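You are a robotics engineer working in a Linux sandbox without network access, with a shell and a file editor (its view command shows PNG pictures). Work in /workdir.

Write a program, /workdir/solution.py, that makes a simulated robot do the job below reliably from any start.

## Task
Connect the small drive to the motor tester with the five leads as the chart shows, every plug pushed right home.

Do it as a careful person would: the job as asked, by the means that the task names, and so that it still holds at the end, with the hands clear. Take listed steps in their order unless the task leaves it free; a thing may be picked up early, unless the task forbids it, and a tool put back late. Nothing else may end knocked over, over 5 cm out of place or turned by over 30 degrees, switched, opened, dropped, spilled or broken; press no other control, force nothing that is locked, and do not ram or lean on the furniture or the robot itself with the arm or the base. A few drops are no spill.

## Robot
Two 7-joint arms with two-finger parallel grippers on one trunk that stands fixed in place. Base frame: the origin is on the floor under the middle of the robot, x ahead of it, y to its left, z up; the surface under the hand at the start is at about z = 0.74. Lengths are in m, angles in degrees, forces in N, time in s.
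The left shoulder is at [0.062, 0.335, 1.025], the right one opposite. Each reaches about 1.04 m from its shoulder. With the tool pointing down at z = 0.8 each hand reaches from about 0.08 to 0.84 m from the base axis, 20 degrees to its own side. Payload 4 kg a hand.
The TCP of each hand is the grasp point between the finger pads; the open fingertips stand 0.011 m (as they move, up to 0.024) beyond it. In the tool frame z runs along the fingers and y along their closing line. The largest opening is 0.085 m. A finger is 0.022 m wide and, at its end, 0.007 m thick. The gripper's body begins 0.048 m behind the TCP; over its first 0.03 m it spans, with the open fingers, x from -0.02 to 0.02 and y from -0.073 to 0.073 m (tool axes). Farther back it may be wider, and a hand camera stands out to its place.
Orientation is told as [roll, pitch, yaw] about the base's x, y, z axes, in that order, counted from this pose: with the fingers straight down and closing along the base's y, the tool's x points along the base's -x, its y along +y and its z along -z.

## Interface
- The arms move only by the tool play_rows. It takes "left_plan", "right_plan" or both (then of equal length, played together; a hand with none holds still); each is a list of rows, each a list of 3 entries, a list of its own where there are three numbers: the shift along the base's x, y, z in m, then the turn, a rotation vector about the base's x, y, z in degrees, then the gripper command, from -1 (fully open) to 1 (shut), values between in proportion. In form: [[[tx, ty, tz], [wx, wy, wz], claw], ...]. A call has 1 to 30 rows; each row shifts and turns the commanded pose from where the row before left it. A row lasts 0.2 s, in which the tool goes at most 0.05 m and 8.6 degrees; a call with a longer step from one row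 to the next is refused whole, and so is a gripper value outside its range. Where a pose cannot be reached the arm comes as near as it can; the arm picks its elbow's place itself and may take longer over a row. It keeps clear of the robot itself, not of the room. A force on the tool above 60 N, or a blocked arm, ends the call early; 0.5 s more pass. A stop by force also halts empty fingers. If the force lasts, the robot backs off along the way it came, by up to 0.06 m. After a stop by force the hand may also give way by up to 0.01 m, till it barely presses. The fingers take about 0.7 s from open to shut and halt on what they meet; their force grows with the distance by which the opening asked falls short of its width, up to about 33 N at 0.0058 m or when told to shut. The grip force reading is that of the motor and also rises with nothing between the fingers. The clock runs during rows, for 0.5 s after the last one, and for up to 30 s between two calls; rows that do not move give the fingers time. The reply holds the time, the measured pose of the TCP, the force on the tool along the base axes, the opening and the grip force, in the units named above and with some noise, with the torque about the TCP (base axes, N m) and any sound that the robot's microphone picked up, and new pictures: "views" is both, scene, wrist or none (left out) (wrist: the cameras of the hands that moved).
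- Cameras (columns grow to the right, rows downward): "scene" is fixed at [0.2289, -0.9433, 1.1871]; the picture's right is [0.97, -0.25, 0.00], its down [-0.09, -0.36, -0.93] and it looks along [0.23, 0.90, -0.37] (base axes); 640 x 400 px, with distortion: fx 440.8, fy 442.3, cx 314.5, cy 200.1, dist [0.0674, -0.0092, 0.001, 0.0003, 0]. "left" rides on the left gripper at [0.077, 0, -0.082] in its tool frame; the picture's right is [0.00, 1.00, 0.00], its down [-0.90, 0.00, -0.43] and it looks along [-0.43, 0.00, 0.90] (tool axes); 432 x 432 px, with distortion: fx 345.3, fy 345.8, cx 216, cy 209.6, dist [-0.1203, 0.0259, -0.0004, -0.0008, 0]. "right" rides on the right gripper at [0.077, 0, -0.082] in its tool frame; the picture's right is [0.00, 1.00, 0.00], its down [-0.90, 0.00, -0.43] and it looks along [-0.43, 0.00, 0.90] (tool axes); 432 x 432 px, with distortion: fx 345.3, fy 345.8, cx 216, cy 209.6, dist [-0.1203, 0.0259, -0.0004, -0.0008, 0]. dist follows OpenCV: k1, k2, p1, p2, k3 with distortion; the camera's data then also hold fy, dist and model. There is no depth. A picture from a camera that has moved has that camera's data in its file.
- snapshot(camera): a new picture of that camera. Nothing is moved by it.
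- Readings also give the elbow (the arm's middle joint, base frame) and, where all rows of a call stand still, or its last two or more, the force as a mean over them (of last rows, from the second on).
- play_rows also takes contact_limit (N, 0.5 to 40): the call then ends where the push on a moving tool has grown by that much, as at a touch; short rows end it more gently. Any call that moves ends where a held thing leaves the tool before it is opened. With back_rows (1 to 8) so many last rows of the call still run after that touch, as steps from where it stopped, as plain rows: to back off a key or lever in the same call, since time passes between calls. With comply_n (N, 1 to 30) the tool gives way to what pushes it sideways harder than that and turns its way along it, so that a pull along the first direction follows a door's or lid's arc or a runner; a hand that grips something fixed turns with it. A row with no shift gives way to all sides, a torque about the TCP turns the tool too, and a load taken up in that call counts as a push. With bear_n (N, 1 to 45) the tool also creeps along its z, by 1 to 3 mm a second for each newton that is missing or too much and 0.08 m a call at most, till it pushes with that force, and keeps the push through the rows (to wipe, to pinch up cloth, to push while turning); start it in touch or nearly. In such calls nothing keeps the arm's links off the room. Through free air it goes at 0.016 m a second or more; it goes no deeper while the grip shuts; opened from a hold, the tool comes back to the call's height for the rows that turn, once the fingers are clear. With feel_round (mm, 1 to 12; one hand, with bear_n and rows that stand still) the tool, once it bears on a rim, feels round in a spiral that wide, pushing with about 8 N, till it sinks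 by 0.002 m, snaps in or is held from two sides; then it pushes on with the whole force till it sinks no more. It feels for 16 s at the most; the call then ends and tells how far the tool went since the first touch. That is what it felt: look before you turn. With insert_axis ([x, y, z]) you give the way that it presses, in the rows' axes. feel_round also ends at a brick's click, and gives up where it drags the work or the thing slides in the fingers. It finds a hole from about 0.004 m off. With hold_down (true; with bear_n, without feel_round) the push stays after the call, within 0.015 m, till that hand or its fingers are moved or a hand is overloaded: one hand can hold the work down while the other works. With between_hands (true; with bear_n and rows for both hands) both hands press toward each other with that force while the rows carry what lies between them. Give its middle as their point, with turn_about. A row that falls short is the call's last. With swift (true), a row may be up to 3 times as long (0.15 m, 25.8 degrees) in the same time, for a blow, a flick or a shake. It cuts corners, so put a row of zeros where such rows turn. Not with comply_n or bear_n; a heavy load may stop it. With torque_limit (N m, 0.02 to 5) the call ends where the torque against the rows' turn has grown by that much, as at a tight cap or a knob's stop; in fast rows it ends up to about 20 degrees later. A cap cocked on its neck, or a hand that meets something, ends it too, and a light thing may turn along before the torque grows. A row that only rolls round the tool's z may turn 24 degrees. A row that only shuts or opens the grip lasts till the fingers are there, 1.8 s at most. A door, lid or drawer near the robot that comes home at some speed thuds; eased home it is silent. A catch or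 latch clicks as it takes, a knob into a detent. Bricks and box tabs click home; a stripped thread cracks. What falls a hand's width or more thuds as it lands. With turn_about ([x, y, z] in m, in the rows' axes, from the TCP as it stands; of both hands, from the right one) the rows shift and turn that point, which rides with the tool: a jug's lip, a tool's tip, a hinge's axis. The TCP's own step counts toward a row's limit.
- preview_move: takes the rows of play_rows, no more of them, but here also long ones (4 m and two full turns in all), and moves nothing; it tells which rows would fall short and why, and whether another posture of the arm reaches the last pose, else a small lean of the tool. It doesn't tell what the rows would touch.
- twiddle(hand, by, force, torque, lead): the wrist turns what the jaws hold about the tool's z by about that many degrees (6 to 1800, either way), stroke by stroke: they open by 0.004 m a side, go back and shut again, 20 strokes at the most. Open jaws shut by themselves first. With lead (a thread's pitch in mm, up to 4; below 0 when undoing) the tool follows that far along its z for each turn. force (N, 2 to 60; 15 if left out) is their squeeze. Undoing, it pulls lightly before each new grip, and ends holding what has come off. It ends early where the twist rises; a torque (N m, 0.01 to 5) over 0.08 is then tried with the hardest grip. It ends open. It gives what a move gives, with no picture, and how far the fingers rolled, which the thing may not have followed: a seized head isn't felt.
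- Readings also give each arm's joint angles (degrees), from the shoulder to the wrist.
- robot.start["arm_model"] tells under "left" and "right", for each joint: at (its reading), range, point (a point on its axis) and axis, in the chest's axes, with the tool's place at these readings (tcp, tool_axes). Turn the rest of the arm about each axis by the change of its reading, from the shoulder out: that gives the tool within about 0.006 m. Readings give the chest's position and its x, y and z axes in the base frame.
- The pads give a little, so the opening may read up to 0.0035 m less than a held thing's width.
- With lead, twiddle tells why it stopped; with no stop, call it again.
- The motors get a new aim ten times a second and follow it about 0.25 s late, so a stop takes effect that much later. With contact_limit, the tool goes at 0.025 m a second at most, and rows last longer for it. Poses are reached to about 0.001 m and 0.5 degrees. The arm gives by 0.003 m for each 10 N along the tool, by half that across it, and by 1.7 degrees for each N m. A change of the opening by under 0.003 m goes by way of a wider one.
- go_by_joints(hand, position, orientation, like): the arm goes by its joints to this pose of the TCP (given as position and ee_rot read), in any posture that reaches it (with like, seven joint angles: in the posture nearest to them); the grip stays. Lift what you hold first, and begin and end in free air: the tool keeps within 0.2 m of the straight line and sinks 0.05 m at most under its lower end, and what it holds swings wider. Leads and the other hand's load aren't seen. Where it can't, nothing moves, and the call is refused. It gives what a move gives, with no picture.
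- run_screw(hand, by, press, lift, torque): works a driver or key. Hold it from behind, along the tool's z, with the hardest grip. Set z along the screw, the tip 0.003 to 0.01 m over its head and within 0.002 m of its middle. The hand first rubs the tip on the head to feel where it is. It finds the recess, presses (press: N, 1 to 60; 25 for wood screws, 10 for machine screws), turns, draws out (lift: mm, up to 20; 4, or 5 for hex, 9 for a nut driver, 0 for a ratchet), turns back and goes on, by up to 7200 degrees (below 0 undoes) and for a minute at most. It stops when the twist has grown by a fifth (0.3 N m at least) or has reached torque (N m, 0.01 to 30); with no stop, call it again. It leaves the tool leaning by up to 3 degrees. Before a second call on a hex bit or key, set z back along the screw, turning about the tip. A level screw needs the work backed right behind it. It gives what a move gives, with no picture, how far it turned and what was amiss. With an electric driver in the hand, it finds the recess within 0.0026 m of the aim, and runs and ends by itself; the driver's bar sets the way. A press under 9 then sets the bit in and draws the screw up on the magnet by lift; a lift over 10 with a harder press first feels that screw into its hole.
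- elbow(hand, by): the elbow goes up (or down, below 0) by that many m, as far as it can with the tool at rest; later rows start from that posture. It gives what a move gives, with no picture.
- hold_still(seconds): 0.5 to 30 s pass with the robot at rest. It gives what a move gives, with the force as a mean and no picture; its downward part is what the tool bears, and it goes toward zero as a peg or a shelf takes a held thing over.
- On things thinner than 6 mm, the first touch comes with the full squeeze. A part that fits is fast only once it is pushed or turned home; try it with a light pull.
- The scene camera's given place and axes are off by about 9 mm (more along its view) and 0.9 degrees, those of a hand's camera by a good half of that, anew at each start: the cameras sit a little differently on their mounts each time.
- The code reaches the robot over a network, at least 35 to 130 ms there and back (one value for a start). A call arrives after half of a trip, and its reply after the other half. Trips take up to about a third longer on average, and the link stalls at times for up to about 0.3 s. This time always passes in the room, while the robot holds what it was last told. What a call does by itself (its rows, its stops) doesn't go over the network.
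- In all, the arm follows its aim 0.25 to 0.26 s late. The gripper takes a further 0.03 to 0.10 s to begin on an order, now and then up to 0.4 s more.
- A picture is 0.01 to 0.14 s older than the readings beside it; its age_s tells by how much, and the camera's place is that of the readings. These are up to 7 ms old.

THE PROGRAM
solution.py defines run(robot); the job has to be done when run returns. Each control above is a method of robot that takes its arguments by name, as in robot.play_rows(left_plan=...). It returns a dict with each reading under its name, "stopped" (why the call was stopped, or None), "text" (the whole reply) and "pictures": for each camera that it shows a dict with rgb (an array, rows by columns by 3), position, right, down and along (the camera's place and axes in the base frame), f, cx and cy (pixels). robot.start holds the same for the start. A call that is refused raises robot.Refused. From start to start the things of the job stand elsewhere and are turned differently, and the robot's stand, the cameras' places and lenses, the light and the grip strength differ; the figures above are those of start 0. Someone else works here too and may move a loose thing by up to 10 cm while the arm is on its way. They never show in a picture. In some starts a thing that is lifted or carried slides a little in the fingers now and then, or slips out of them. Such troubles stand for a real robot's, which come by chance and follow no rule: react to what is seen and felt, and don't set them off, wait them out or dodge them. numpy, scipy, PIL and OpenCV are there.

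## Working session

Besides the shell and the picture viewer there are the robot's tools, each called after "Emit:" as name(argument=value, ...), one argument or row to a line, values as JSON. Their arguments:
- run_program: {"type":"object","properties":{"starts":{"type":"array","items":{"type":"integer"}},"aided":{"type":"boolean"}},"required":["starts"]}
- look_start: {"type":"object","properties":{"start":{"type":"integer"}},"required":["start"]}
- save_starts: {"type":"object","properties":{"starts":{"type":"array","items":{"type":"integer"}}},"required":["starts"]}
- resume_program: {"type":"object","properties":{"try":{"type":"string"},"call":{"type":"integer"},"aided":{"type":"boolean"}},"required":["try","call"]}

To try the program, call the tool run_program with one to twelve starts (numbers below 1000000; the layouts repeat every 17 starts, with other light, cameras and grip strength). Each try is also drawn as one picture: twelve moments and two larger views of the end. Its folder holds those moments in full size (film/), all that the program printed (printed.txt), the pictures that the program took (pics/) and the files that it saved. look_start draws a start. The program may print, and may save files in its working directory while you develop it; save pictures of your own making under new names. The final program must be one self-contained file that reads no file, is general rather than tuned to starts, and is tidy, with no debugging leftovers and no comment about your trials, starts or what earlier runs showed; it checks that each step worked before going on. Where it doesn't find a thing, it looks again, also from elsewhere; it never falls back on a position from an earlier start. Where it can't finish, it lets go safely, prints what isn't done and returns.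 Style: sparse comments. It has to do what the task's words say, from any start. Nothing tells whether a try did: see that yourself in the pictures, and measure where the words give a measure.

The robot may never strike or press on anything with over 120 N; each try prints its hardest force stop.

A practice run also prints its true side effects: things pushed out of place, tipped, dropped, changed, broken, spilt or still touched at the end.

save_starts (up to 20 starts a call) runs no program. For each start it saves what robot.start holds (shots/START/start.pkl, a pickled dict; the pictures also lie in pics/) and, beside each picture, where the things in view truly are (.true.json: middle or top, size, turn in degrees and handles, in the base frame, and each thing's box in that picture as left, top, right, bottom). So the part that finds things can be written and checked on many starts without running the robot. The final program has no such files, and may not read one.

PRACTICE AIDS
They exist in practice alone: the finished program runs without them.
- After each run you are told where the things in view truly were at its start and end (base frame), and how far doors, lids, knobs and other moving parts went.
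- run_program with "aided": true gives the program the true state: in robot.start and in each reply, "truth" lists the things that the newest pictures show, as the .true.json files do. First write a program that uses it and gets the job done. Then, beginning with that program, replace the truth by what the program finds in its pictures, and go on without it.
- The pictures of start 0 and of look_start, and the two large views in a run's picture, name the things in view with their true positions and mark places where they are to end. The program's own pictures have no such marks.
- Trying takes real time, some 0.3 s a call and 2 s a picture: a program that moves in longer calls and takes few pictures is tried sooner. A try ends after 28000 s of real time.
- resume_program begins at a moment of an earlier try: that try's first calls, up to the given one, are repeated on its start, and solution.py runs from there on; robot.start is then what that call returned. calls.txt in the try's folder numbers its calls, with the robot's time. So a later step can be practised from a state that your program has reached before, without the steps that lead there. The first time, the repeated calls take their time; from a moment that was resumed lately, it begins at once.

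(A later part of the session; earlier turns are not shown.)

```bash
cd /workdir && cat src/f_job.py
```

```text
class Job(Workplace):
    """Looks, connects or frees one plug, and looks again, till all are seen to be home."""

    def __init__(self, robot):
        super().__init__(robot)
        self.last_seen = {}
        self.tries, self.drags, self.tips, self.pushes = (Counter() for _ in range(4))

    def work(self):
        self.find_boxes()
        self.study()
        counts = []
        while not counts or len(counts) - np.argmax(counts) < PATIENCE:
            counts.append(len(self.seated))
            if not self.unseated():
                if all([self.check_panel(end) for end in (0, 1)]):
                    return
                continue
            bench, loose = self.survey()
            if loose:
                self.next_step(bench, loose)
            elif self.unseated():
                raise Stuck("a plug was not found")
        raise Stuck("too many attempts in a row failed")

    def withdraw(self):
        """Set down what a hand still holds, and bring both clear."""
        if not self.panels:
            return
        for arm in self.arms:
            if arm.opening == 0 and arm.read("width") > 0.002:
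                spot = self.origin + [-0.15, arm.side * 0.2, FINGERTIP + 0.002]
                self.put_down(arm, (spot, 0, arm.yaw))
            self.rise(arm)
            self.rest(arm)

    def rest(self, arm, ahead=0.0, outward=0.0, down=0.0, look=False):
        """Bring a hand to its place high over its own half of the bench."""
        place = self.origin + [ahead - 0.19, arm.side * (0.24 + outward), 0.41 - down]
        if norm(arm.position - place) > 0.01:
            arm.move((place, 3, arm.side * 3), opening=FULL_OPENING, step=0.049, rest=3 * look)
            arm.relax()

    def rise(self, arm):
        height = self.origin[2] + TRAVEL_HEIGHT - arm.position[2]
        if height > 0.005:
            arm.shift(height * UP, 0.025)

    def lift_clear(self, arm):
        """Lift an empty hand slowly; give way to a cable caught on it, so that it slips off."""
        height, angles = CLEAR_HEIGHT, arm.read("ee_rot")[1:]
        while height > TRAVEL_HEIGHT and not arm.reaches(self.above(arm.position, height), *angles):
            height -= 0.01
        for _ in range(5):
            if arm.shift(self.above(arm.position, height) - arm.position, contact_limit=4):
                return
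            pull = arm.read("contact_force")
            print("snag", pull, arm.position) #DBG
            arm.shift(0.03 * pull / max(norm(pull), 2), contact_limit=4)

    def make_room(self, end, point):
        other = self.arms[1 - end]
        short = 0.3 - other.side * (other.position[1] - point[1])
        if short > 0.02:
            other.shift(np.array([0, other.side * short, 0]), 0.045)

    def find_boxes(self):
        for arm in self.arms:
            arm.move((np.array([0.42, arm.side * 0.26, 1.1]), 0, arm.side * 10))
        found = []
        for x, y, pitch in [(0.6, 0.17, -12), (0.7, 0.3, -25), (0.5, 0.22, -15), (0.75, 0.16, -25)]:
            for arm in self.arms:
                arm.relax()
                found += find_panels(arm.look_at(np.array([x, arm.side * y, 0.8]), 0.45, pitch, 0))
            panels = [panel for _, panel in sorted(found, key=lambda item: -item[0])]
            apart = [panel for panel in panels if norm(panel.centre - panels[0].centre) > 0.24]
            if apart:
                self.panels = sorted([panels[0], apart[0]], key=lambda panel: -panel.centre[1])
                return
        raise Stuck("the tester and the drive were not found")

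    def study(self):
        """Measure both panels and read from the chart which lead goes where."""
        for attempt in range(3):
            for end, arm in enumerate(self.arms):
                self.rest(self.arms[1 - end])
                self.panels[end] = calibrate(arm, self.panels[end])
            for aside, distance, pitch in [(0, 0.48, -33), (0.05, 0.54, -40), (-0.07, 0.54, -40)]:
                target = self.origin + self.panels[1].frame @ [0.28, aside * (1 + attempt), 0.21]
                view = self.arms[1].look_at(target, distance, pitch, self.panels[1].yaw + 5, -6)
                self.wiring = read_chart(view, self.panels)
                if self.wiring:
                    return
        raise Stuck("the chart could not be read")

    def survey(self):
        """Map the bench; while a plug is missing, look from elsewhere and accept fainter signs.

        Give the first map and the loose plugs by their keys.
        """
        maps, sights = [], {colour: [] for colour in COLOURS}
        middle = self.origin + [-0.15, 0, PLUG_RADIUS]
        shifts = [(0, 0, 0), (0.1, 0.1, 0.06), (0.08, -0.08, 0.08), (-0.04, 0.12, 0.05)]
        for shift, least in zip(shifts, (1.05, 0.95, 0.85, 0.4)):
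            for arm in self.arms:
                self.rest(arm, *shift, look=True)
            views = [arm.view() for arm in self.arms]
            if not maps:
                self.edge = self.edge or front_edge(views, self.origin, self.panels[0].yaw)
                self.review_sockets(views)
            maps.append(Bench(views, middle, 0.56, 1.3, self.is_open))
            loose = {}
            for colour in dict(self.unseated()):
                sights[colour] += [(score, plug) for score, plug in maps[-1].find_plugs(colour)
                                   if self.may_be_loose(plug, views)]
                clear = self.name_ends(colour, sights[colour], Bench.CLEAR)
                self.last_seen |= clear
                covered = [maps[0].find_again(plug) for key, plug in self.last_seen.items()
                           if key[0] == colour and key not in clear.keys() | self.seated]
                loose |= self.name_ends(colour, sights[colour] + covered, least)
            SURVEY(self, maps[-1], loose) #DBG
            if len(loose) == len(self.unseated()):
                break
        return maps[0], loose

    def review_sockets(self, views):
        """Look more closely at a panel that does not look as it was left."""
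        for end, view in enumerate(views):
            gaps = {(colour, end): self.gap((colour, end), [view]) for colour in COLOURS}
            if any(gap > 0.003 if k in self.seated else gap < np.inf for k, gap in gaps.items()):
                self.check_panel(end)

    def may_be_loose(self, plug, views):
        """Whether a sighting is neither its lead's end in a socket nor too far from that."""
        spots = [self.in_socket(key, 0).centre for key in self.seated if key[0] == plug.colour]
        return all(norm(view.project(plug.centre) - view.project(spot)) > 16
                   and norm(plug.centre - spot) < LEAD_LENGTH + 0.1
                   for spot in spots for view in views)

    def name_ends(self, colour, sights, least):
        """Tell which of a lead's loose ends the clearest sightings are."""
        ends, plugs = [end for end in (0, 1) if (colour, end) not in self.seated], []
        for score, plug in sorted(sights, key=lambda sight: -sight[0]):
            if score > least and all(0.04 < norm(plug.centre - other.centre) < LEAD_LENGTH + 0.1
                                     for other in plugs):
                plugs.append(plug)
        plugs = sorted(plugs[:len(ends)], key=lambda plug: -plug.centre[1])
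        if len(plugs) == 1 and len(ends) == 2:
            expected = [self.last_seen.get((colour, end), self.panels[end]).centre for end in ends]
            ends.sort(key=lambda end: norm(plugs[0].centre - expected[end]))
        return {(colour, end): plug for end, plug in zip(ends, plugs)}

    def next_step(self, bench, loose):
        """Pull a plug that lies badly to a better place, or else connect the next one."""
        ready = {key: plug for key, plug in loose.items() if self.can_grasp(plug, key[1])}
        walled = [key for key in loose if key not in ready and (self.drags[key] < 3 or not ready)]
        awkward = walled or [key for key, plug in ready.items()
                             if self.drags[key] < 2 and self.clash(key, plug, loose) > 0.7]
        if awkward:
            key = min(awkward, key=lambda key: loose[key].centre[0] + 0.03 * self.drags[key])
            if not walled: print("clash", self.clash(key, loose[key], loose)) #DBG
        else:
            key = self.next_plug(bench, ready)
        print("next", key, loose[key].centre, loose[key].yaw) #DBG
        crowded = self.is_crowded(bench, key, loose) and self.drags[key] % 3 < 2
        if awkward or crowded or self.tries[key] >= 3:
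            self.drag(bench, key, loose)
        else:
            self.connect(key, ready)

    def is_crowded(self, bench, key, loose):
        """Whether a plug is half covered, is hemmed in, or would lay its lead on a neighbour."""
        plug = loose[key]
        own, others = (bench.taken(layer, plug.at(plug.TOP))
                       for layer in (bench.lead(plug.colour), bench.others(plug.colour)))
        return (own < 0.6 and others > 0.05) or any(
            other.hems_in(plug) or (plug.hems_in(other) and self.will_cover(*key, other) > 0.4)
            for other in loose.values() if other is not plug)

    def next_plug(self, bench, loose):
        """The first plug of the order in which the leads are least in each other's way."""
        costs = Counter()
        for key, other in itertools.permutations(loose, 2):
            now, later = self.hindrance(bench, loose, key, other)
            costs[key, other] += now + 0.15 * self.tries[key] + 0.25 * max(self.drags[key] - 3, 0)
            costs[other, key] += later + 0.1 * (loose[key].centre - self.origin)[0]

        @cache
        def best(waiting):
            half_done = sum((colour, 1 - end) not in waiting for colour, end in waiting)
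            totals = [(sum(costs[key, other] for other in waiting) + 0.2 * half_done
                       + best(waiting - {key})[0], key) for key in waiting]
            return min(totals, default=(0, None))

        w, o = frozenset(loose), [] #DBG
        while w: o.append(best(w)[1]); w -= {o[-1]} #DBG
        print("order", " ".join(f"{c}{e}" for c, e in o), round(best(frozenset(loose))[0], 2)) #DBG
        return best(frozenset(loose))[1]

    def hindrance(self, bench, loose, key, other):
        """How much another plug and its cable hinder taking this one: now, and once it is in."""
        plug, (colour, end) = loose[key], other
        now = 5 * loose[other].hems_in(plug)
        later = 2 * self.will_cover(*other, plug) + 4 * (not self.can_grasp(plug, key[1], {other}))
        partner = loose.get((colour, 1 - end), loose[other])
        if colour == plug.colour:
            pushed_off = not self.is_open(plug.at([0.1, 0, 0]), 0.04)
            later += norm(plug.centre - self.socket(*other)) + pushed_off
        elif norm(loose[other].centre - plug.centre) <= norm(partner.centre - plug.centre):
            zones = [(0.3, plug.at(plug.FLANKS), 0.01), (2, plug.at(plug.TOP), 0.05),
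                     (0.7, bench.trace(plug)[:40], 0)]
            now += sum(cost * (bench.taken(bench.lead(colour), zone) > least)
                       for cost, zone, least in zones)
        return now, later

    def drag(self, bench, key, loose):
        arm, plan = self.arms[key[1]], Tow(self, bench, key, loose).plan(self.drags[key])
        self.drags[key] += 1
        self.tries[key] = 0
        if plan is None:
            return
        (position, pitch, yaw), shift = plan
        self.make_room(key[1], position)
        over = position + turn(0, min(pitch, 0), yaw) @ [0, 0, TRAVEL_HEIGHT - FINGERTIP]
        if arm.move((over, pitch, yaw), opening=0.0):
            arm.move((position + 0.025 * UP, pitch, yaw), step=0.025)
            arm.move((position - 0.004 * UP, pitch, yaw), step=0.003, contact_limit=2.5)
            down = arm.position[2] < position[2] + 0.008
            # Unless they go towards the boxes, the fingers can stretch a connected lead.
            limit = 18 if shift[0] > 0.4 * norm(shift) or not self.seated else 7
            if down and not arm.shift(shift, 0.008, bear_n=4, contact_limit=limit):
                arm.shift(-0.01 * shift / norm(shift))
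        self.lift_clear(arm)

    def connect(self, key, loose):
        """Plug in one end of a lead, and the other too if that has to be held meanwhile."""
        partner, second = (key[0], 1 - key[1]), None
        arm, other = self.arms[key[1]], self.arms[partner[1]]
        first = self.take(key, loose[key])
        if not (first and self.lift(arm, first[1])):
            return
        if partner in loose and self.may_roll(key, loose[partner]):
            second = self.take(partner, loose[partner])
            print("both", bool(second)) #DBG
            if not second:
                self.rest(other)
        self.deliver(key, *first)
        if second:
            self.rest(arm)
            if key not in self.seated:
                self.let_go(other)
            elif self.lift(other, second[1]):
                self.deliver(partner, *second)

    def may_roll(self, key, partner):
        """Whether the other hand should hold the lead's other plug.

        A slack cable coils, and its twist would roll a flat plug onto its edge.
        """
        offset = self.socket(*key) - partner.centre
        apart = self.arms[key[1]].side * offset[1] > 0.15 and norm(offset) > 0.22
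        slack = LEAD_LENGTH - norm(self.socket(*key) - partner.at([-PLUG_TAIL, 0, 0]))
        return partner.colour == "white" and apart and slack > 0.07

    def deliver(self, key, pose, held):
        if self.insert(key, held):
            self.seated.add(key)
            self.drags.clear()
        else:
            self.put_down(self.arms[key[1]], pose)

    def inspect(self, arm, plug):
        """Look down on a plug from two places; give it with their maps, or None if it is gone."""
        yaw = arm.wound(plug.yaw, plug.centre)
        views = [arm.look_at(plug.at([-GRIP_BACK, aside, 0]), 0.23, 12, yaw, 12 - CAMERA_TILT)
                 for aside in (0.03, -0.03)]
        maps = [Bench([view], plug.centre, 0.22, 0.22, self.is_open) for view in views]
        sights = []
        for bench in maps:
            sights += [(score, found) for score, found in bench.find_plugs(plug.colour)
                       if score > 0.5 and norm(found.centre - plug.centre) < 0.045][:1]
        if not sights:
            print("inspect: nothing") #DBG
            return None
        guesses = [found for _, found in sorted(sights, key=lambda sight: -sight[0])]
        if len(sights) == 2:
            eyes = np.array([view.eye for view in views])
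            spots = np.array([found.centre for _, found in sights])
            base = eyes[0] - eyes[1]
            part = base @ base / (base @ (base - spots[0] + spots[1]))
            guesses[1] = guesses[0]._replace(centre=np.mean(eyes + part * (spots - eyes), 0))
        guesses += [guess._replace(yaw=guess.yaw + 180) for guess in guesses]
        fits = [fit_plug(guess, views, (0.004, 0.002, 0.003, 4, 3)) for guess in guesses]
        found, share = max(fits, key=lambda fit: fit[1] + 0.02 * (fit is fits[0]))
        print("inspect", np.round([s for s, _ in sights], 2), np.round([f[1] for f in fits], 2), CMP(found)) #DBG
        if found.centre[2] < plug.centre[2] + 0.002 and abs(found.pitch) < 5:
            found = found._replace(centre=self.above(found.centre, PLUG_RADIUS), pitch=0.0)
        return (found, maps) if share > 0.65 else None

    def way_in(self, end, plug, maps):
        """Where the hand comes down and where it grips; None if it cannot get at the plug.

        A cable across the plug is pushed back off it, and the fingertips stay over one beside it.
        """
        def taken(zone):
            return min(bench.taken(bench.others(plug.colour), plug.at(zone)) for bench in maps)

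        pose = self.grasp_pose(plug, CABLE if taken(plug.FLANKS) > 0.01 else 0.001)
        print("way_in", taken(plug.FLANKS), taken(plug.TOP)) #DBG
        if not self.can_grasp(plug, end, margin=0.002):
            return None
        hooked = any(bench.lies_on_pin(colour, plug) for bench in maps for colour, _ in self.seated)
        if hooked: print("hooked") #DBG
        if taken(plug.TOP) < 0.05 and not hooked:
            return pose[0], pose
        for ahead in np.outer(np.arange(0.015, 0.08, 0.01), [1, 0, 0]):
            shift = turn(yaw=plug.yaw) @ ahead
            if (taken(plug.JAWS + ahead) < 0.02
                    and self.can_grasp(plug._replace(centre=plug.centre + shift), end)):
                print("ahead", ahead[0]) #DBG
                return pose[0] + shift, pose
        return None

    def take(self, key, plug):
        """Grip a plug by its body; give the hand's pose and the plug's place in the hand."""
        arm = self.arms[key[1]]
        self.tries[key] += 1
        self.last_seen.pop(key, None)
        self.make_room(key[1], plug.centre)
        seen = self.inspect(arm, plug)
        if seen is None:
            return None
        plug, way = seen[0], self.way_in(key[1], *seen)
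        if way is None:
            self.tries[key] += 2
            return None
        landing, (position, pitch, yaw) = way
        yaw = arm.wound(yaw, position)
        if not arm.move((self.above(landing, TRAVEL_HEIGHT), pitch, yaw),
                        opening=plug.width + 0.006, rest=3):
            return None
        arm.move((landing + 0.03 * UP, pitch, yaw), step=0.03)
        arm.move((landing + 0.018 * UP, pitch, yaw), contact_limit=5)
        arm.move((landing, pitch, yaw), (position, pitch, yaw), step=0.004, contact_limit=5)
        if 0.0007 < (high := arm.position[2] - position[2]) < 0.004:
            arm.shift(-high * UP)
        held = Plug(plug.colour, (plug.centre - arm.position) @ arm.frame * [1, 0, 1],
                    plug.pitch - pitch, 0.0)
        x, _, z = held.at([-GRIP_BACK, 0, 0])
        if abs(x) > 0.006 or z < 0.0008 - FINGERTIP:
            self.tries[key] += 1
        elif plug.is_on_edge(arm.grip(0.0)):
            self.lay_flat(key, plug._replace(pitch=0.0, yaw=yaw))
            return None
        elif plug.is_gripped(arm.read("width")):
            return (position, pitch, yaw), held
        print("pick failed", x, z + FINGERTIP, arm.read("width"), arm.position[2]) #DBG
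        self.let_go(arm)
        return None

    def lay_flat(self, key, plug):
        """Tip over a flat plug that stands on its edge in the fingers.

        It only falls with its cable's twist, which is mostly towards the boxes.
        """
        arm = self.arms[key[1]]
        roll = TIPPING_ROLL * (arm.side if self.tips[key] % 3 < 2 else -arm.side)
        self.tips[key] += 1
        poses = self.tipping_poses(arm, plug, roll, self.last_seen.values())
        print("tip", roll, poses) #DBG
        if poses is None:
            self.let_go(arm)
            return
        self.tries[key] = min(self.tries[key], 2)
        (position, _, yaw), out = poses
        upright = self.above(position, 0.065), 0, yaw
        arm.grip(plug.width + 0.006)
        arm.move(self.grasp_pose(plug, TIPPING_GRIP))
        arm.grip(0.0)
        arm.shift(0.03 * UP)
        if (arm.move(upright, contact_limit=5)
                and arm.move((position + 0.03 * UP, 0, yaw), roll=roll, contact_limit=5)):
            arm.shift(-0.033 * UP, 0.004, contact_limit=2)
            arm.grip(0.019)
            arm.move(out, roll=roll, step=0.004, contact_limit=5)
        arm.move(upright)
        if arm.opening == 0:
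            arm.move((self.above(position, FINGERTIP + TIPPING_GRIP), 0, yaw), contact_limit=3)
        self.let_go(arm)

    def lift(self, arm, held):
        """Lift a gripped plug; tell whether it came along."""
        self.rise(arm)
        if held.is_gripped(arm.read("width")):
            return True
        print("lift failed", arm.read("width")) #DBG
        self.let_go(arm)
        return False

    def let_go(self, arm):
        """Open in two steps while still low, so that nothing rides up between the fingers."""
        arm.grip(0.026)
        arm.shift(0.025 * UP)
        arm.grip(0.06)
        self.lift_clear(arm)

    def put_down(self, arm, pose):
        position, pitch, yaw = pose
        self.rise(arm)
        if arm.read("width") > 0.002:
            arm.move((self.above(position, TRAVEL_HEIGHT), pitch, yaw),
                     (position + 0.04 * UP, pitch, yaw), step=0.025)
            arm.move(pose, contact_limit=3)
            self.let_go(arm)

    def aim(self, key, held, gap):
        """The hand's pose that sets the held plug's tip so far before its socket."""
        panel, pitch = self.panels[key[1]], np.clip(-held.pitch, -25, 4)
        tip = turn(0, pitch, panel.yaw) @ held.at([PLUG_FACE + held.pin, 0, 0])
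        return self.socket(*key) - gap * panel.frame[:, 0] - tip, pitch, panel.yaw

    def depth(self, end, held):
        arm = self.arms[end]
        tip = arm.position + arm.frame @ held.at([PLUG_FACE + held.pin, 0, 0])
        return self.panels[end].local(tip)[0]

    def check_hold(self, arm, held):
        """Where the plug sits in the fingers now; None if it is gone or badly held."""
        _, pitch, yaw = arm.read("ee_rot")
        centre, view = arm.position + arm.frame @ held.centre, arm.view()
        expected = Plug(held.colour, centre, pitch + held.pitch, yaw)
        seen, share = fit_plug(expected, [view], (0.004, 0.0004, 0.003, 5, 0.7))
        print("hold", share, "was", held.centre, held.pitch, CMP(expected), "now", CMP(seen)) #DBG
        ends = lattice([-PLUG_FACE, PLUG_FACE + held.pin], 0, 0)
        slid = np.abs(view.project(seen.at(ends)) - view.project(expected.at(ends)))[:, 1].max()
        print("slid px", round(slid, 1)) #DBG
        if slid < 8:
            seen = seen._replace(centre=(seen.centre + expected.centre) / 2,
                                 pitch=(seen.pitch + expected.pitch) / 2)
        held = Plug(held.colour, (seen.centre - arm.position) @ arm.frame, seen.pitch - pitch, 0.0)
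        usable = -8 < held.pitch < 27 and held.centre[0] > -0.002
        return held if usable and share > 0.55 and held.is_gripped(arm.read("width")) else None

    def insert(self, key, held):
        """Carry the held plug to its socket and push it home; tell whether it is."""
        end = key[1]
        arm, axis = self.arms[end], self.panels[end].frame[:, 0]
        pose = self.aim(key, held, 0.022)
        if not arm.move((self.above(pose[0], TRAVEL_HEIGHT), *pose[1:]), pose, contact_limit=10):
            return False
        for attempt in range(3):
            arm.move(self.aim(key, held, 0.008), contact_limit=4, rest=3, look=True)
            held = self.check_hold(arm, held)
            if held is None:
                break
            arm.move(self.aim(key, held, 0.004), contact_limit=4)
            arm.move(self.aim(key, held, -0.008), step=0.003, contact_limit=6)
            print("depth", self.depth(end, held)) #DBG
            if self.depth(end, held) < 0.004:
                arm.play([], rest=2, bear_n=10, feel_round=4 + 2 * attempt,
                         insert_axis=axis.tolist())
                print("depth", self.depth(end, held)) #DBG
            if self.depth(end, held) > 0.004 and self.push_home(end, held):
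                return True
            for _ in range(3):
                if self.depth(end, held) > -0.004:
                    arm.shift(-axis * (self.depth(end, held) + 0.01), 0.005)
        arm.shift(-0.02 * axis, 0.01)
        return False

    def push_home(self, end, held):
        """Push till the plug goes no further, and let go if that is all the way."""
        arm, axis = self.arms[end], self.panels[end].frame[:, 0]
        for force in (22, 23):
            arm.shift(axis * (held.pin - self.depth(end, held) + 0.02), 0.003, contact_limit=force)
            snapped = "snap" in arm.reply["text"]
            for _ in range(3):
                arm.shift(0.002 * axis, rest=3)
                push = -arm.read("contact_force") @ axis
                print("press", -push) #DBG
                if push > 7:
                    break
            short = held.pin - self.depth(end, held)
            print("short", short) #DBG
            if short < (0.0035 if snapped else 0.0015):
                arm.shift(-push * WRIST_GIVE * axis)
                arm.grip(held.width + 0.009)
                arm.shift(0.02 * UP, 0.01)
                self.lift_clear(arm)
                return True
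        return False

    def check_panel(self, end):
        """See that each plug of a panel is right home; tell whether all were."""
        arm, panel, good = self.arms[end], self.panels[end], True
        self.rest(self.arms[1 - end])
        views = [arm.look_at(panel.at([-0.02, aside, 0]), 0.25, 0, panel.yaw, -6)
                 for aside in (0.02, -0.02)]
        for key in itertools.product(COLOURS, [end]):
            gap = self.gap(key, views)
            print("check", key, gap) #DBG
            if gap < 0.001 + 0.0005 * self.pushes[key]:
                self.seated.add(key)
            elif gap < np.inf or key in self.seated:
                good = False
                self.seated.discard(key)
                self.pushes[key] = min(self.pushes[key] + 1, 2)
                if self.push_again(end, self.in_socket(key, gap if gap < np.inf else 0)):
                    self.seated.add(key)
        self.rest(arm)
        return good

    def push_again(self, end, plug):
        """Take hold of a plug in its socket and push it home; tell whether it was there."""
        arm, held = self.arms[end], Plug(plug.colour, np.array([GRIP_BACK, 0, -0.018]), 0.0, 0.0)
        position, opening = plug.centre - turn(yaw=plug.yaw) @ held.centre, plug.width + 0.009
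        arm.move((self.above(position, TRAVEL_HEIGHT), 0, plug.yaw), opening=opening, rest=2)
        there = arm.move((position, 0, plug.yaw), contact_limit=5) and plug.is_gripped(arm.grip(0))
        if not (there and self.push_home(end, held)):
            arm.grip(opening)
            self.lift_clear(arm)
        return there


def run(robot):
    job = Job(robot)
    try:
        job.work()
        print("All five leads are connected as the chart shows, and every plug is home.")
    except (Stuck, robot.Refused) as trouble:
        left = ", ".join(f"{colour} at the {BOXES[end]}" for colour, end in job.unseated())
        print(f"Not finished: {trouble}. Not plugged in: {left or 'none, but not all seen home'}.")
    finally:
        job.withdraw()
```

```bash
cd /workdir && cat src/a_base.py src/d_plug.py
```

```text
"""Wire the drive to the motor tester with the five leads, as the chart shows.

Lengths are in m and angles in degrees. A hand's frame has x ahead, y to the
left and z up when its fingers point down; a plug's x runs towards its tip.
"""
import itertools
from collections import Counter, namedtuple
from functools import cache

import cv2
import numpy as np
from scipy.ndimage import median_filter
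from scipy.optimize import least_squares
from scipy.spatial.transform import Rotation

UP = np.array([0.0, 0.0, 1.0])
BENCH_Z = 0.74

FINGERTIP = 0.0245
FULL_OPENING = 0.085
WRIST_GIVE = 0.0004
CAMERA = np.array([-0.077, 0.0, 0.082])
CAMERA_TILT = 25.6

SOCKET_PITCH = 0.045
SOCKET_HEIGHT = 0.057
SOCKET_RADIUS = 0.0107

PLUG_RADIUS = 0.0075
PLUG_FACE = 0.017
PLUG_TAIL = 0.029
CABLE = 0.005
LEAD_LENGTH = 0.5
GRIP_BACK = 0.004
TIPPING_GRIP = 0.012
TIPPING_ROLL = 57
TRAVEL_HEIGHT = 0.14
CLEAR_HEIGHT = 0.3
PATIENCE = 24

# Log ratios red/green and blue/green, against a neutral surface.
HUES = {"red": (1.1, -0.06), "yellow": (0.2, -0.85), "green": (-0.9, -0.4), "blue": (-0.76, 0.5)}
COLOURS = [*HUES, "white"]
BOXES = ["tester", "drive"]


class Stuck(Exception):
    """The job cannot go on."""


def turn(roll=0.0, pitch=0.0, yaw=0.0):
    return Rotation.from_euler("xyz", [roll, pitch, yaw], degrees=True).as_matrix()


def heading(yaw):
    yaw = np.radians(yaw)
    return np.stack([np.cos(yaw), np.sin(yaw), np.zeros_like(yaw)], -1)


def wrap(angle):
    return (angle + 180) % 360 - 180


def norm(vectors):
    return np.linalg.norm(vectors, axis=-1)


def within(points, others, distance):
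    offsets = np.reshape(points, (-1, 1, 3)) - np.reshape(others, (-1, 3))
    return np.any(norm(offsets) < distance)


def lattice(xs, ys, zs):
    return np.stack(np.meshgrid(xs, ys, zs, indexing="ij"), -1).squeeze()


def span(half, step):
    count = round(half / step)
    return np.arange(-count, count + 1) * step


def look_up(image, pixels):
    """Bilinear samples of an image at pixels of any shape; 0 outside it."""
    flat = pixels.reshape(-1, 2).astype(np.float32)
    rows = np.pad(flat, ((0, -len(flat) % 1024), (0, 0))).reshape(-1, 1024, 2)
    values = cv2.remap(image, rows, None, cv2.INTER_LINEAR)
    values = values.reshape(-1, *image.shape[2:])[:len(flat)]
    return values.reshape(pixels.shape[:-1] + image.shape[2:])


class View:
    """A hand camera's picture, corrected for how the camera sits on its mount."""

    def __init__(self, picture, mount, tint=0.0):
        axes = Rotation.from_matrix(np.transpose([picture[k] for k in ("right", "down", "along")]))
        self.picture, self.tint = picture, tint
        self.rgb = np.ascontiguousarray(picture["rgb"])
        self.eye = picture["position"] + axes.apply(mount[:3])
        self.axes = (axes * Rotation.from_rotvec(mount[3:])).as_matrix()

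    def grey(self):
        return cv2.cvtColor(self.rgb, cv2.COLOR_RGB2GRAY).astype(np.float32)

    def tones(self):
        """Per pixel: the two log colour ratios and the log brightness."""
        red, green, blue = np.moveaxis(np.log(self.rgb + np.float32(8)), -1, 0)
        return (np.dstack([red - green, blue - green, green]) - self.tint).astype(np.float32)

    def project(self, points):
        lens = self.picture
        k1, k2, p1, p2, k3 = lens["dist"]
        local = (points - self.eye) @ self.axes
        depth = np.maximum(local[..., 2], 1e-3)
        x, y = np.clip(local[..., 0] / depth, -3, 3), np.clip(local[..., 1] / depth, -3, 3)
        r2 = x * x + y * y
        gain = 1 + r2 * (k1 + r2 * (k2 + r2 * k3))
        u = x * gain + 2 * p1 * x * y + p2 * (r2 + 2 * x * x)
        v = y * gain + 2 * p2 * x * y + p1 * (r2 + 2 * y * y)
        return np.stack([u * lens["f"] + lens["cx"], v * lens["fy"] + lens["cy"]], -1)

    def contains(self, pixels):
        """Whether the pixels lie in the picture and clear of the open fingers."""
        lens = self.picture
        rays = (pixels - [lens["cx"], lens["cy"]]) / lens["f"]
        fingers = (rays[..., 1] > 0.09) & (np.abs(rays[..., 0]) > 0.3 + 0.2 * rays[..., 1])
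        return ((pixels > 1) & (pixels < np.array(self.rgb.shape[1::-1]) - 2)).all(-1) & ~fingers


class Arm:
    """One arm. Its poses are (position, pitch, yaw) of the TCP."""

    ELBOW_OUT = np.array([-25, 25, -65, 88, 22, 85, 140])

    def __init__(self, robot, name):
        self.robot, self.name = robot, name
        self.side = 1 if name == "left" else -1
        self.reply = robot.start
        self.yaw = self.read("ee_rot")[2]
        self.opening = FULL_OPENING
        self.mount = np.zeros(6)
        self.tint = 0.0
        model = robot.start["arm_model"][name]
        _, shoulder, _, elbow, _, wrist, _ = np.array(model["point"])
        self.shoulder = robot.start["chest position"] + shoulder
        self.hand_length = norm(model["tcp"] - wrist)
        upper, fore = norm(elbow - shoulder), norm(wrist - elbow)
        bends = np.radians([model["range"][3][1] - 1, 20])
        self.reach = np.sqrt(upper ** 2 + fore ** 2 + 2 * upper * fore * np.cos(bends))

    def read(self, key):
        return np.array(self.reply[f"{self.name}_{key}"], float)

    @property
    def position(self):
        return self.read("position")

    @property
    def frame(self):
        return turn(*self.read("ee_rot"))

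    def wrist(self, position, pitch, yaw, roll=0.0):
        return position + self.hand_length * turn(roll, pitch, yaw)[:, 2]

    def reaches(self, *pose, roll=0.0):
        """Whether the elbow allows this pose; a hand that leans aside needs it more bent."""
        distance = norm(self.wrist(*pose, roll) - self.shoulder)
        return self.reach[0] < distance < self.reach[1] - 0.0003 * abs(roll)

    def wound(self, yaw, position):
        """The same heading, counted the way round that the wrist can turn there."""
        x, y, _ = position - self.shoulder
        middle = np.degrees(np.arctan2(y, x)) + self.side * 155
        return middle + wrap(yaw - middle)

    def play(self, steps, opening=None, rest=0, look=False, **options):
        if opening is not None:
            self.opening = opening
        claw = 1 - 2 * self.opening / FULL_OPENING
        steps = steps + [(np.zeros(3), np.zeros(3))] * (rest or 2 * look)
        rows = [[shift.tolist(), spin.tolist(), claw] for shift, spin in steps]
        while rows:
            plan, rows = rows[:30], rows[30:]
            if look and not rows:
                options["views"] = "wrist"
            self.reply = self.robot.play_rows(**{f"{self.name}_plan": plan}, **options)
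            if self.reply["stopped"] or "out of reach" in self.reply["text"]:
                break
        self.yaw += wrap(self.read("ee_rot")[2] - self.yaw)
        return not rows and not self.reply["stopped"]

    def move(self, *poses, roll=0.0, step=0.04, **options):
        """Go through the poses in straight lines; tell whether the last was reached."""
        position, angles = self.position, np.append(self.read("ee_rot")[:2], self.yaw)
        steps = []
        for goal, pitch, yaw in poses:
            change = np.array([roll, pitch, yaw]) - angles
            count = int(max(norm(goal - position) / step, np.abs(change).sum() / 8.4)) + 1
            frames = Rotation.from_euler(
                "xyz", np.linspace(angles, angles + change, count + 1), degrees=True)
            spins = (frames[1:] * frames[:-1].inv()).as_rotvec(degrees=True)
            steps += [((goal - position) / count, spin) for spin in spins]
            position, angles = goal, angles + change
        self.yaw = (self.yaw + angles[2]) / 2
        done = self.play(steps, **options)
        askew = np.abs(wrap(self.read("ee_rot") - angles)).max()
        return done and norm(self.position - position) < 0.008 and askew < 3

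    def shift(self, by, step=0.02, **options):
        count = int(norm(by) / step) + 1
        return self.play([(by / count, np.zeros(3))] * count, **options)

    def grip(self, opening, **options):
        self.play([], opening, rest=2, **options)
        return self.read("width")

    def view(self):
        pictures = self.reply.get("pictures") or {}
        if self.name not in pictures:
            pictures = self.robot.snapshot(camera=self.name)["pictures"]
        self.reply = {**self.reply, "pictures": {}}
        return View(pictures[self.name], self.mount, self.tint)

    def look_at(self, target, distance, pitch, yaw, above=0.0):
        """Take a picture with the target so many degrees from its middle towards the fingers."""
        ray = turn(0, -CAMERA_TILT - above, 0) @ -UP
        position = target - turn(0, pitch, yaw) @ (CAMERA + distance * ray)
        self.move((position, pitch, yaw), opening=FULL_OPENING, rest=4, look=True)
        return self.view()

    def relax(self):
        """Bring the elbow up and out again where the posture has drifted."""
        if np.abs(self.read("joint angles") - self.ELBOW_OUT)[:5].max() < 50:
            return
        try:
            self.reply = self.robot.go_by_joints(
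                hand=self.name, position=self.position.tolist(),
                orientation=self.read("ee_rot").tolist(), like=self.ELBOW_OUT.tolist())
        except self.robot.Refused:
            pass


class Plug(namedtuple("Plug", "colour centre pitch yaw")):
    """A plug, placed by the middle of its body."""

    SPINE = lattice(np.arange(-0.024, 0.04, 0.012), 0, 0)
    TOP = lattice(span(0.016, 0.001), span(0.005, 0.001), 0)
    NOSE = lattice(PLUG_FACE + np.arange(-2, 17) / 1000, span(0.008, 0.001), 0)
    FLANKS = lattice(span(0.012, 0.001) - GRIP_BACK, np.r_[-19:-8, 9:20] / 1000, 0)
    JAWS = lattice(span(0.015, 0.001) - GRIP_BACK, np.r_[-10:-4, 5:11] / 1000, 0)

    @property
    def frame(self):
        return turn(0, self.pitch, self.yaw)

    @property
    def pin(self):
        return 0.013 if self.colour == "white" else 0.018

    @property
    def width(self):
        return 0.017 if self.colour == "white" else 0.015

    def at(self, local):
        return self.centre + np.asarray(local) @ self.frame.T

    def local(self, points):
        return (points - self.centre) @ self.frame

    def is_gripped(self, opening):
        return -0.0015 < opening - self.width < 0.0018

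    def is_on_edge(self, opening):
        return self.colour == "white" and 0.0135 < opening < 0.0161

    def hems_in(self, other):
        """Whether it lies where a finger has to go to take the other plug."""
        along = np.arange(-PLUG_TAIL, PLUG_FACE + self.pin, 0.002)
        radius = np.where(np.abs(along) < PLUG_FACE, self.width / 2, 0.003)
        x, y, _ = other.local(self.at(lattice(along, 0, 0))).T
        return np.any((np.abs(x + GRIP_BACK) < 0.013) & (np.abs(y) < 0.018 + radius))

    def parts(self):
        """The corners of its pin, body, strain relief and first bit of cable."""
        def turned(*profile_mm):
            return np.vstack([upright_ring(20) * r + [x, 0, 0] for x, r in profile_mm]) / 1000

        def flat(half_mm, *profile_mm):
            return np.array([[x, y, z] for x, z in profile_mm for y in (-half_mm, half_mm)]) / 1000

        tail = [turned((-29, 3.3), (-17, 4.9)), turned((-40, 3.5), (-29, 3.5))]
        if self.colour == "white":
            return [flat(5.8, (17, 3), (29.6, 3), (17, -3)),
                    flat(8.2, (-16.5, 6.7), (16.6, 6.7), (-16.5, -6.9))] + tail
        return [turned((17, 2.7), (34.2, 2.7), (34.8, 2.2)),
                turned((-17, 6.9), (-16.6, 7.4), (16.7, 7.4), (17.1, 7))] + tail


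def outline(plug, view, with_pin=True):
    """Points of a plug on its outline in a view, their outward normals, and which are the pin's."""
    hulls, found = [], []
    for part in plug.parts():
        pixels = np.float32(view.project(plug.at(part)))
        order = cv2.convexHull(pixels, returnPoints=False).ravel()
        hulls.append(np.column_stack([part, pixels])[np.r_[order, order[0]]])
    for index in range(0 if with_pin else 1, 3):
        hull = hulls[index]
        lengths = np.r_[0, norm(np.diff(hull[:, 3:], axis=0)).cumsum()]
        stops = np.linspace(0, lengths[-1], (30, 60, 24)[index], endpoint=False) + 0.5
        for stop, edge in zip(stops, np.searchsorted(lengths, stops).clip(1, len(hull) - 1)):
            step = (hull[edge] - hull[edge - 1]) / (lengths[edge] - lengths[edge - 1])
            place = hull[edge] + step * (stop - lengths[edge])
            if all(cv2.pointPolygonTest(np.float32(other[:, 3:]), place[3:].tolist(), True) < -0.7
                   for other in hulls[not with_pin:] if other is not hull):
                found.append((place[:3], [step[4], -step[3]], index == 0))
    return [np.array(column) for column in zip(*found)]


def standing_out(view, colour):
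    """A mix of the colour channels in which this colour is bright."""
    mixes = {"red": (1, -1, 0), "yellow": (0.7, 0.3, -1), "green": (-0.8, 1.4, -0.6),
             "blue": (-1, 0, 1), "white": (1.6, 0, -0.8)}
    rgb = view.rgb / np.exp([view.tint[0], 0, view.tint[1]])
    return np.float32(np.maximum(rgb @ mixes[colour], 0) / np.percentile(rgb, 70))


def fit_plug(plug, views, spread, with_pin=True):
    """Lay a plug's outline on its edges in the views; also tell the share of it that fits.

    The spread gives how far it may be off along its own axes, in pitch and in yaw.
    """
    rng, spread = np.random.default_rng(0), np.array(spread)
    metal = "white" if plug.colour == "white" else "yellow"
    images = [np.dstack([standing_out(v, plug.colour), standing_out(v, metal)]) for v in views]
    mean, scatter, fitted = np.zeros(5), np.eye(5), plug
    for reach in (4, 4, 3, 3, 2, 2, 1.5, 1.5, 1.2, 1.2, 1.2, 1.2):
        trials = np.vstack([mean, rng.multivariate_normal(mean, scatter, 500)])
        changes = trials * spread
        angles = changes[:, 3:] + [plug.pitch, plug.yaw]
        frames = Rotation.from_euler("yz", angles, degrees=True).as_matrix()
        steps = []
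        for view, image in zip(views, images):
            points, normals, on_pin = outline(fitted, view, with_pin)
            pixels = view.project(plug.at(changes[:, None, :3]) + points @ frames.swapaxes(1, 2))
            smooth = cv2.GaussianBlur(image, (0, 0), reach / 2)
            inner, outer = (look_up(smooth, pixels + way * reach * normals) for way in (-1, 1))
            steps.append(np.where(on_pin, (inner - outer)[..., 1], (inner - outer)[..., 0]))
        steps = np.hstack(steps)
        scores = np.log1p(np.maximum(steps, 0) / 0.08).mean(1) - 0.004 * (trials ** 2).sum(1)
        best = trials[np.argsort(-scores)[:30]]
        scatter = (best - mean).T @ (best - mean) / len(best) + 1e-5 * np.eye(5)
        mean = best[:12].mean(0)
        change = mean * spread
        fitted = Plug(plug.colour, plug.at(change[:3]), *(change[3:] + [plug.pitch, plug.yaw]))
    return fitted, np.mean(steps[0] > 0.07)


class Bench:
    """The leads as seen from above, in cells of a millimetre."""

    CELL = 0.001
    CLEAR = 1.2

    def __init__(self, views, middle, depth, width, is_open):
        points = lattice(middle[0] + span(depth / 2, self.CELL),
                         middle[1] + span(width / 2, self.CELL), middle[2])
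        self.points = points
        self.leads = np.zeros((len(COLOURS), *points.shape[:2]), np.float32)
        nearest = np.where(is_open(points, overhang=0.014), np.inf, 0)
        for view in views:
            pixels, distance = view.project(points), norm(points - view.eye)
            seen = view.contains(pixels) & (nearest > 0)
            if seen.any():
                taken = seen & (distance < nearest)
                self.leads[:, taken] = self.classify(look_up(view.tones(), pixels), seen)[:, taken]
                nearest[taken] = distance[taken]
        self.hidden = (nearest == 0) | (nearest == np.inf)
        # Past the bench's edge a pale floor would count as white.
        self.lead("white")[~is_open(points)] = 0

    @staticmethod
    def classify(tones, seen):
        """Each lead's share of each cell."""
        usual = np.median(tones[seen][::7], 0)
        tones[~seen] = usual
        shares = []
        for colour in HUES:
            share = hue_share(tones, colour, usual[:2])
            core = share[cv2.erode(share, np.ones((3, 3))) > 0.33]
            strength = np.clip(np.median(core), 0.45, 0.85) if len(core) > 200 else 0.85
            shares.append((share / strength - 0.42) / 0.35)
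        coloured = cv2.dilate(np.max(shares, 0), np.ones((5, 5))) > 0.2
        light = np.where(coloured, 0, (tones - usual) @ [0.8, -0.4, 1])
        ground = (cv2.medianBlur(np.uint8(np.clip(128 + 100 * light, 0, 255)), 55) - 128.0) / 100
        neutral = norm(tones[..., :2]) < 0.17
        shares.append(((light - ground) / 0.2 - 0.75) * (neutral & ~coloured))
        return np.clip(shares, 0, 1)

    def under(self, layer, points):
        cells = (points - self.points[0, 0])[..., 1::-1] / self.CELL
        return look_up(np.asarray(layer, np.float32), cells)

    def lead(self, colour):
        return self.leads[COLOURS.index(colour)]

    def find_plugs(self, colour):
        """Plugs of a colour as (score, plug); a faint one counts less where the lead runs on."""
        lead, found = self.lead(colour), []
        ahead = heading(span(50, 2))[:, None] * np.arange(0.04, 0.1, 0.002)[:, None]
        thickness = cv2.GaussianBlur(lead, (0, 0), 6) - cv2.GaussianBlur(lead, (0, 0), 16)
        for _ in range(8):
            cell = np.unravel_index(thickness.argmax(), thickness.shape)
            if thickness[cell] < 0.28:
                break
            score, plug = self.match(colour, self.points[cell], span(0.012, 0.003), span(180, 8))
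            score, plug = self.match(colour, plug.centre, span(0.003, 0.001), plug.yaw + span(8, 2))
            cv2.circle(thickness, (int(cell[1]), int(cell[0])), 18, 0, -1)
            doubtful = score < self.CLEAR and self.taken(lead, plug.at(ahead)) > 0.01
            found.append((score - 0.4 * doubtful, plug))
        found.sort(key=lambda item: -item[0])
        return [(score, plug) for i, (score, plug) in enumerate(found)
                if all(norm(plug.centre - other.centre) > 0.03 for _, other in found[:i])]

    def find_again(self, plug):
        """The best (score, plug) where a plug lay before; there, half of it in view will do."""
        score, plug = self.match(plug.colour, plug.centre, span(0.015, 0.003),
                                 plug.yaw + span(16, 4))
        hidden = self.taken(self.others(plug.colour), plug.at(plug.TOP))
        return min(2 * score + 0.7 * hidden, self.CLEAR), plug

    def match(self, colour, centre, offsets, yaws):
        """The best fit of a plug's shape: a thick body, bare flanks and a cable at one end."""
        def cover(xs, ys):
            local = lattice(xs, ys, 0) * self.CELL
            points = centres[:, None, None, None] + np.einsum("kij,xyj->kxyi", frames, local)
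            return self.under(self.lead(colour), points)

        centres = (centre + lattice(offsets, offsets, 0)).reshape(-1, 3)
        frames = np.array([turn(yaw=yaw) for yaw in yaws])
        length, fan = span(15, 3), span(10, 2)
        patches = [(1.0, length, span(6, 3)), (-0.8, length, [-11, 11]),
                   (0.2, [-26, -21], [-2, 2]), (-0.3, [-25, -21, 21, 25], [-7, 7])]
        score = sum(weight * cover(xs, ys).mean((2, 3)) for weight, xs, ys in patches)
        for way in (-1, 1):
            score -= 0.3 * way * cover(way * np.arange(38, 56, 4), fan).max(3).mean(2)
        i, k = np.unravel_index(score.argmax(), score.shape)
        return score[i, k], Plug(colour, centres[i], 0.0, yaws[k])

    def others(self, colour):
        return np.delete(self.leads, COLOURS.index(colour), 0).max(0)

    def taken(self, layer, points):
        return np.mean(self.under(layer, points) > 0.5)

    def lies_on_pin(self, colour, plug):
        """Whether another lead runs unbroken across a plug's pin."""
        cells = self.under(self.lead(colour), plug.at(plug.NOSE)) > 0.5
        return colour != plug.colour and cells.any(0).all()

    def trace(self, plug):
        """The course of the cable from a plug's tail on, a point each 5 mm."""
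        lead = self.lead(plug.colour) + 0.25 * (self.others(plug.colour) + self.hidden)
        lead = cv2.GaussianBlur(lead, (0, 0), 1.5)
        path, yaw = [plug.at([-PLUG_TAIL, 0, 0])], plug.yaw + 180
        bends, probe = span(35, 5), np.arange(0.003, 0.022, 0.003)[:, None]
        while len(path) < 60:
            ahead = path[-1] + heading(yaw + bends)[:, None] * probe
            share = self.under(lead, ahead).mean(1) - 0.001 * np.abs(bends)
            if share.max() < 0.08 and len(path) > 4:
                break
            yaw += bends[share.argmax()]
            path.append(path[-1] + 0.005 * heading(yaw))


def front_edge(views, origin, yaw):
    """How far before the origin the bench ends: the first long straight edge there."""
    depths, edges = np.arange(0.1, 0.5, 0.002), [(0.45, 0.15)]
    for slant in span(3, 0.5):
        points = origin + lattice(-depths, span(0.5, 0.01), 0) @ turn(yaw=yaw + slant).T
        steps = np.full(points.shape[:2], np.nan)
        for view in views:
            pixels = view.project(points)
            tones = median_filter(look_up(view.tones(), pixels), (13, 1, 1))
            step = norm(np.roll(tones, 2, 0) - np.roll(tones, -2, 0))
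            steps = np.fmax(steps, np.where(np.roll(view.contains(pixels), -2, 0), step, np.nan))
        for depth, row in zip(depths[2:-2], steps[2:-2]):
            if np.isfinite(row).sum() > 30:
                edges.append((depth, np.nanpercentile(row, 30)))
    depths, steps = np.transpose(edges)
    first = depths[steps > min(0.25, 0.6 * steps.max())].min()
    return depths[np.argmax(steps * (depths < first + 0.012))]
```

```bash
cd /workdir && cat dev/build.sh; cat dev/s_014_start82.py dev/x_go.py; diff src_v9/e_place.py src/e_place.py; cat dev/t_rounds.py
```

```text
cd /workdir
if [ "$1" = final ]; then cat src/*.py | grep -v '#DBG' > solution.py; else cat src/*.py $1 dev/rec.py > solution.py; fi
python3 -m py_compile solution.py && wc -l solution.py


def STATE(job):
    job.panels=[Panel(np.array([0.559501, 0.150407, 0.797224]),-0.029),Panel(np.array([0.56083, -0.149514, 0.795757]),0.037)]
    job.wiring=[{'red': 0, 'yellow': 1, 'green': 3, 'blue': 2, 'white': 4}, {'red': 2, 'yellow': 3, 'green': 0, 'blue': 1, 'white': 4}]; job.edge=0.316
    job.arms[0].mount=np.array([0.001135, -0.001491, 0.008801, -0.000976, -0.003353, 0.008666]); job.arms[0].tint=np.array([0.026837000623345375, -0.154557004570961, 5.024722099304199])
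    job.arms[1].mount=np.array([-0.001333, 0.001715, 0.005484, -0.000341, -0.001376, 0.000382]); job.arms[1].tint=np.array([0.012288999743759632, -0.17344200611114502, 5.039563179016113])
    job.find_boxes=job.study=lambda: None


def run(robot):
    job = Job(robot); STATE(job)
    for end in (0, 1): job.check_panel(end)
    global PATIENCE
    PATIENCE = 8
    try: job.work(); print('Done')
    except Stuck as e: print('Stuck', e)
81c81
<     def clearance(self, position, pitch, yaw, opening, seated=None):
---
>     def clearance(self, position, pitch, yaw, opening, seated=None, roll=0.0):
83c83
<         hand, gap = position + hand_outline(opening) @ turn(0, pitch, yaw).T, np.inf
---
>         hand, gap = position + hand_outline(opening) @ turn(roll, pitch, yaw).T, np.inf
108a109,126
>     def tipping_poses(self, arm, plug, roll, others):
>         """Where a hand leaning aside can rest a plug on its corner, and where it backs out to."""
>         side, spines = np.sign(roll), [other.at(other.SPINE) for other in others]
>         for back, swing in itertools.product((0.08, 0.02), sorted(span(105, 15), key=abs)):
>             yaw = plug.yaw + swing
>             corner = self.above(plug.at([-back, 0, 0]) + 0.08 * heading(yaw), 0)
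>             lever = turn(roll, 0, yaw) @ [-GRIP_BACK, side * PLUG_RADIUS, FINGERTIP + TIPPING_GRIP]
>             aside = heading(yaw - side * 90)
>             poses = [(corner + lever + by * aside, 0, yaw) for by in (0, 0.02)]
>             crowded = within(np.linspace(corner, corner + 0.13 * aside, 10), spines, 0.035)
>             if not crowded and self.is_open(corner + 0.04 * heading(yaw), 0.04) and all(
>                     0.25 < arm.wrist(*pose, roll)[0] < self.origin[0]
>                     and arm.reaches(*pose, roll=part * roll)
>                     and self.clearance(*pose, 0.02, roll=part * roll) > 0.015
>                     for pose in poses for part in (0, 0.5, 1)):
>                 return poses
>         return None
> 
156,165c174,179
<         """Where the plug comes to lie when this point of its cable is shifted."""
<         chain = np.vstack([self.path[index::-4], self.plug.centre])
<         links = norm(np.diff(chain, axis=0))
<         for _ in range(8):
<             chain[0] += shift / 8
<             for i, link in enumerate(links):
<                 offset = chain[i + 1] - chain[i]
<                 chain[i + 1] = chain[i] + offset * link / max(link, norm(offset))
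<         x, y, _ = chain[-1] - chain[-2]
<         return self.plug._replace(centre=chain[-1], yaw=np.degrees(np.arctan2(y, x)))
---
>         """Where the plug comes to lie: it goes with the fingers, but lags if it is far off."""
>         before = self.plug.centre - self.path[index]
>         after = before - np.interp(norm(before), [0.07, 0.2], [0, 0.8]) * shift
>         after *= norm(before) / max(norm(before), norm(after))
>         swing = np.degrees(np.arctan2(np.cross(before, after)[2], before @ after))
>         return Plug(self.plug.colour, self.path[index] + shift + after, 0.0, self.plug.yaw + swing)
185d198
<         place, bench = self.place, self.bench
187c200,201
<         return (norm(shift) * (8 + 150 * bench.under(self.busy, track).mean())
---
>         swept = np.vstack([track, np.linspace(self.plug.centre, result.centre, 15)])
>         return (norm(shift) * (8 + 150 * self.bench.under(self.busy, swept).mean())
190,195c204,215
<                 + 4 * np.maximum.accumulate(bench.under(self.connected, track)).mean()
<                 + 3 * bench.under(self.busy, result.centre)
<                 + sum(within(result.at(Plug.SPINE), self.neighbours, gap) for gap in (0.02, 0.035))
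<                 + 2 * place.clash(self.key, result, self.loose)
<                 + 5 * (not place.can_grasp(result, self.end, margin=0.014))
<                 + 0.3 * (not place.can_grasp(result, self.end, place.KEYS, margin=0.01)))
---
>                 + 4 * np.maximum.accumulate(self.bench.under(self.connected, track)).mean()
>                 + self.place_cost(result))
> 
>     def place_cost(self, plug):
>         place = self.place
>         return (3 * self.bench.under(self.busy, plug.centre)
>                 + sum(within(plug.at(plug.SPINE), self.neighbours, gap) for gap in (0.02, 0.035))
>                 + 2 * place.clash(self.key, plug, self.loose)
>                 + 5 * (not place.can_grasp(plug, self.end, margin=0.014))
>                 + 0.5 * (not place.can_grasp(plug, self.end, margin=0.03))
>                 + 0.3 * (not place.can_grasp(plug, self.end, place.KEYS, margin=0.01))
>                 + 0.5 * (not place.is_open(plug.centre, 0.07)))
exec(open('/workdir/dev/prep.py').read())
from multiprocessing import Pool
W=[dict(red=0,yellow=1,blue=2,green=3,white=4),dict(green=0,blue=1,red=2,yellow=3,white=4)]
R=pickle.load(open('dev/rounds.pkl','rb')); ALL=len(sys.argv)>1
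class RB: start=pickle.load(open(sorted(glob.glob('shots/*/start.pkl'))[0],'rb'))
def SURVEY(job,b,loose): job.fresh=dict(loose); job.n+=1
def one(k):
    cv2.setNumThreads(1); run,P,rounds=R[k]; out=[]; tot=Counter()
    if run.endswith('021_start122'): rounds=rounds[:19]
    job=Job(RB); job.panels=[Panel(*p) for p in P]; job.edge=0.314; job.wiring=W
    job.rest=lambda *a,**k:0; job.review_sockets=lambda v:0
    for n,r in enumerate(rounds):
        if not (ALL or r['odd'] or rounds[min(n+1,len(rounds)-1)]['odd']): continue
        V=[[View(dict(p,rgb=cv2.imdecode(p['rgb'],1)),m,t) for p,m,t in ps] for ps in r['views']]
        job.seated=r['seated']; job.n=0; [job.last_seen.pop(k,0) for k in job.seated]
        for e,arm in enumerate(job.arms): arm.view=lambda e=e:V[job.n if job.n<len(V) else 0][e]
        b,loose=job.survey(); s=''
        for key in job.unseated():
            c=key[0]; need=2-sum(k[0]==c for k in job.seated); T=list(r['truth'][c])
            if len(T)<need:
                for seq in (rounds[n::-1],rounds[n:]):
                    T+=next((q['truth'][c] for q in seq if len(q['truth'][c])>=max(1,2-sum(k[0]==c for k in q['seated']))),[])
            p=loose.get(key); res='none' if p is None else ('ok' if within(p.centre,T,0.025) else 'FALSE')+('' if key in job.fresh else '-old')
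            if p is not None and (sh:=b.taken(b.lead(c),p.at(p.TOP)))<0.7: res+=f'-{sh:.1f}'
            tot[res]+=1
            if res!='ok': s+=f' {c[0]}{key[1]}:{res}'
        if s: out.append(f'{n}{s}')
    return run,out,tot
if __name__=='__main__':
    tot=Counter()
    with Pool(2) as pool:
        for run,out,t in pool.imap(one,range(len(R))):
            tot+=t
            if out: print(run[5:],' | '.join(out),flush=True)
    print(tot)
```

```bash
cd /workdir && sed -i 's/PATIENCE = 8/PATIENCE = 14/' dev/x_go.py && cat dev/s_014_start82.py dev/x_go.py > /tmp/x.py; sh dev/build.sh /tmp/x.py
```

```text
1511 solution.py
```

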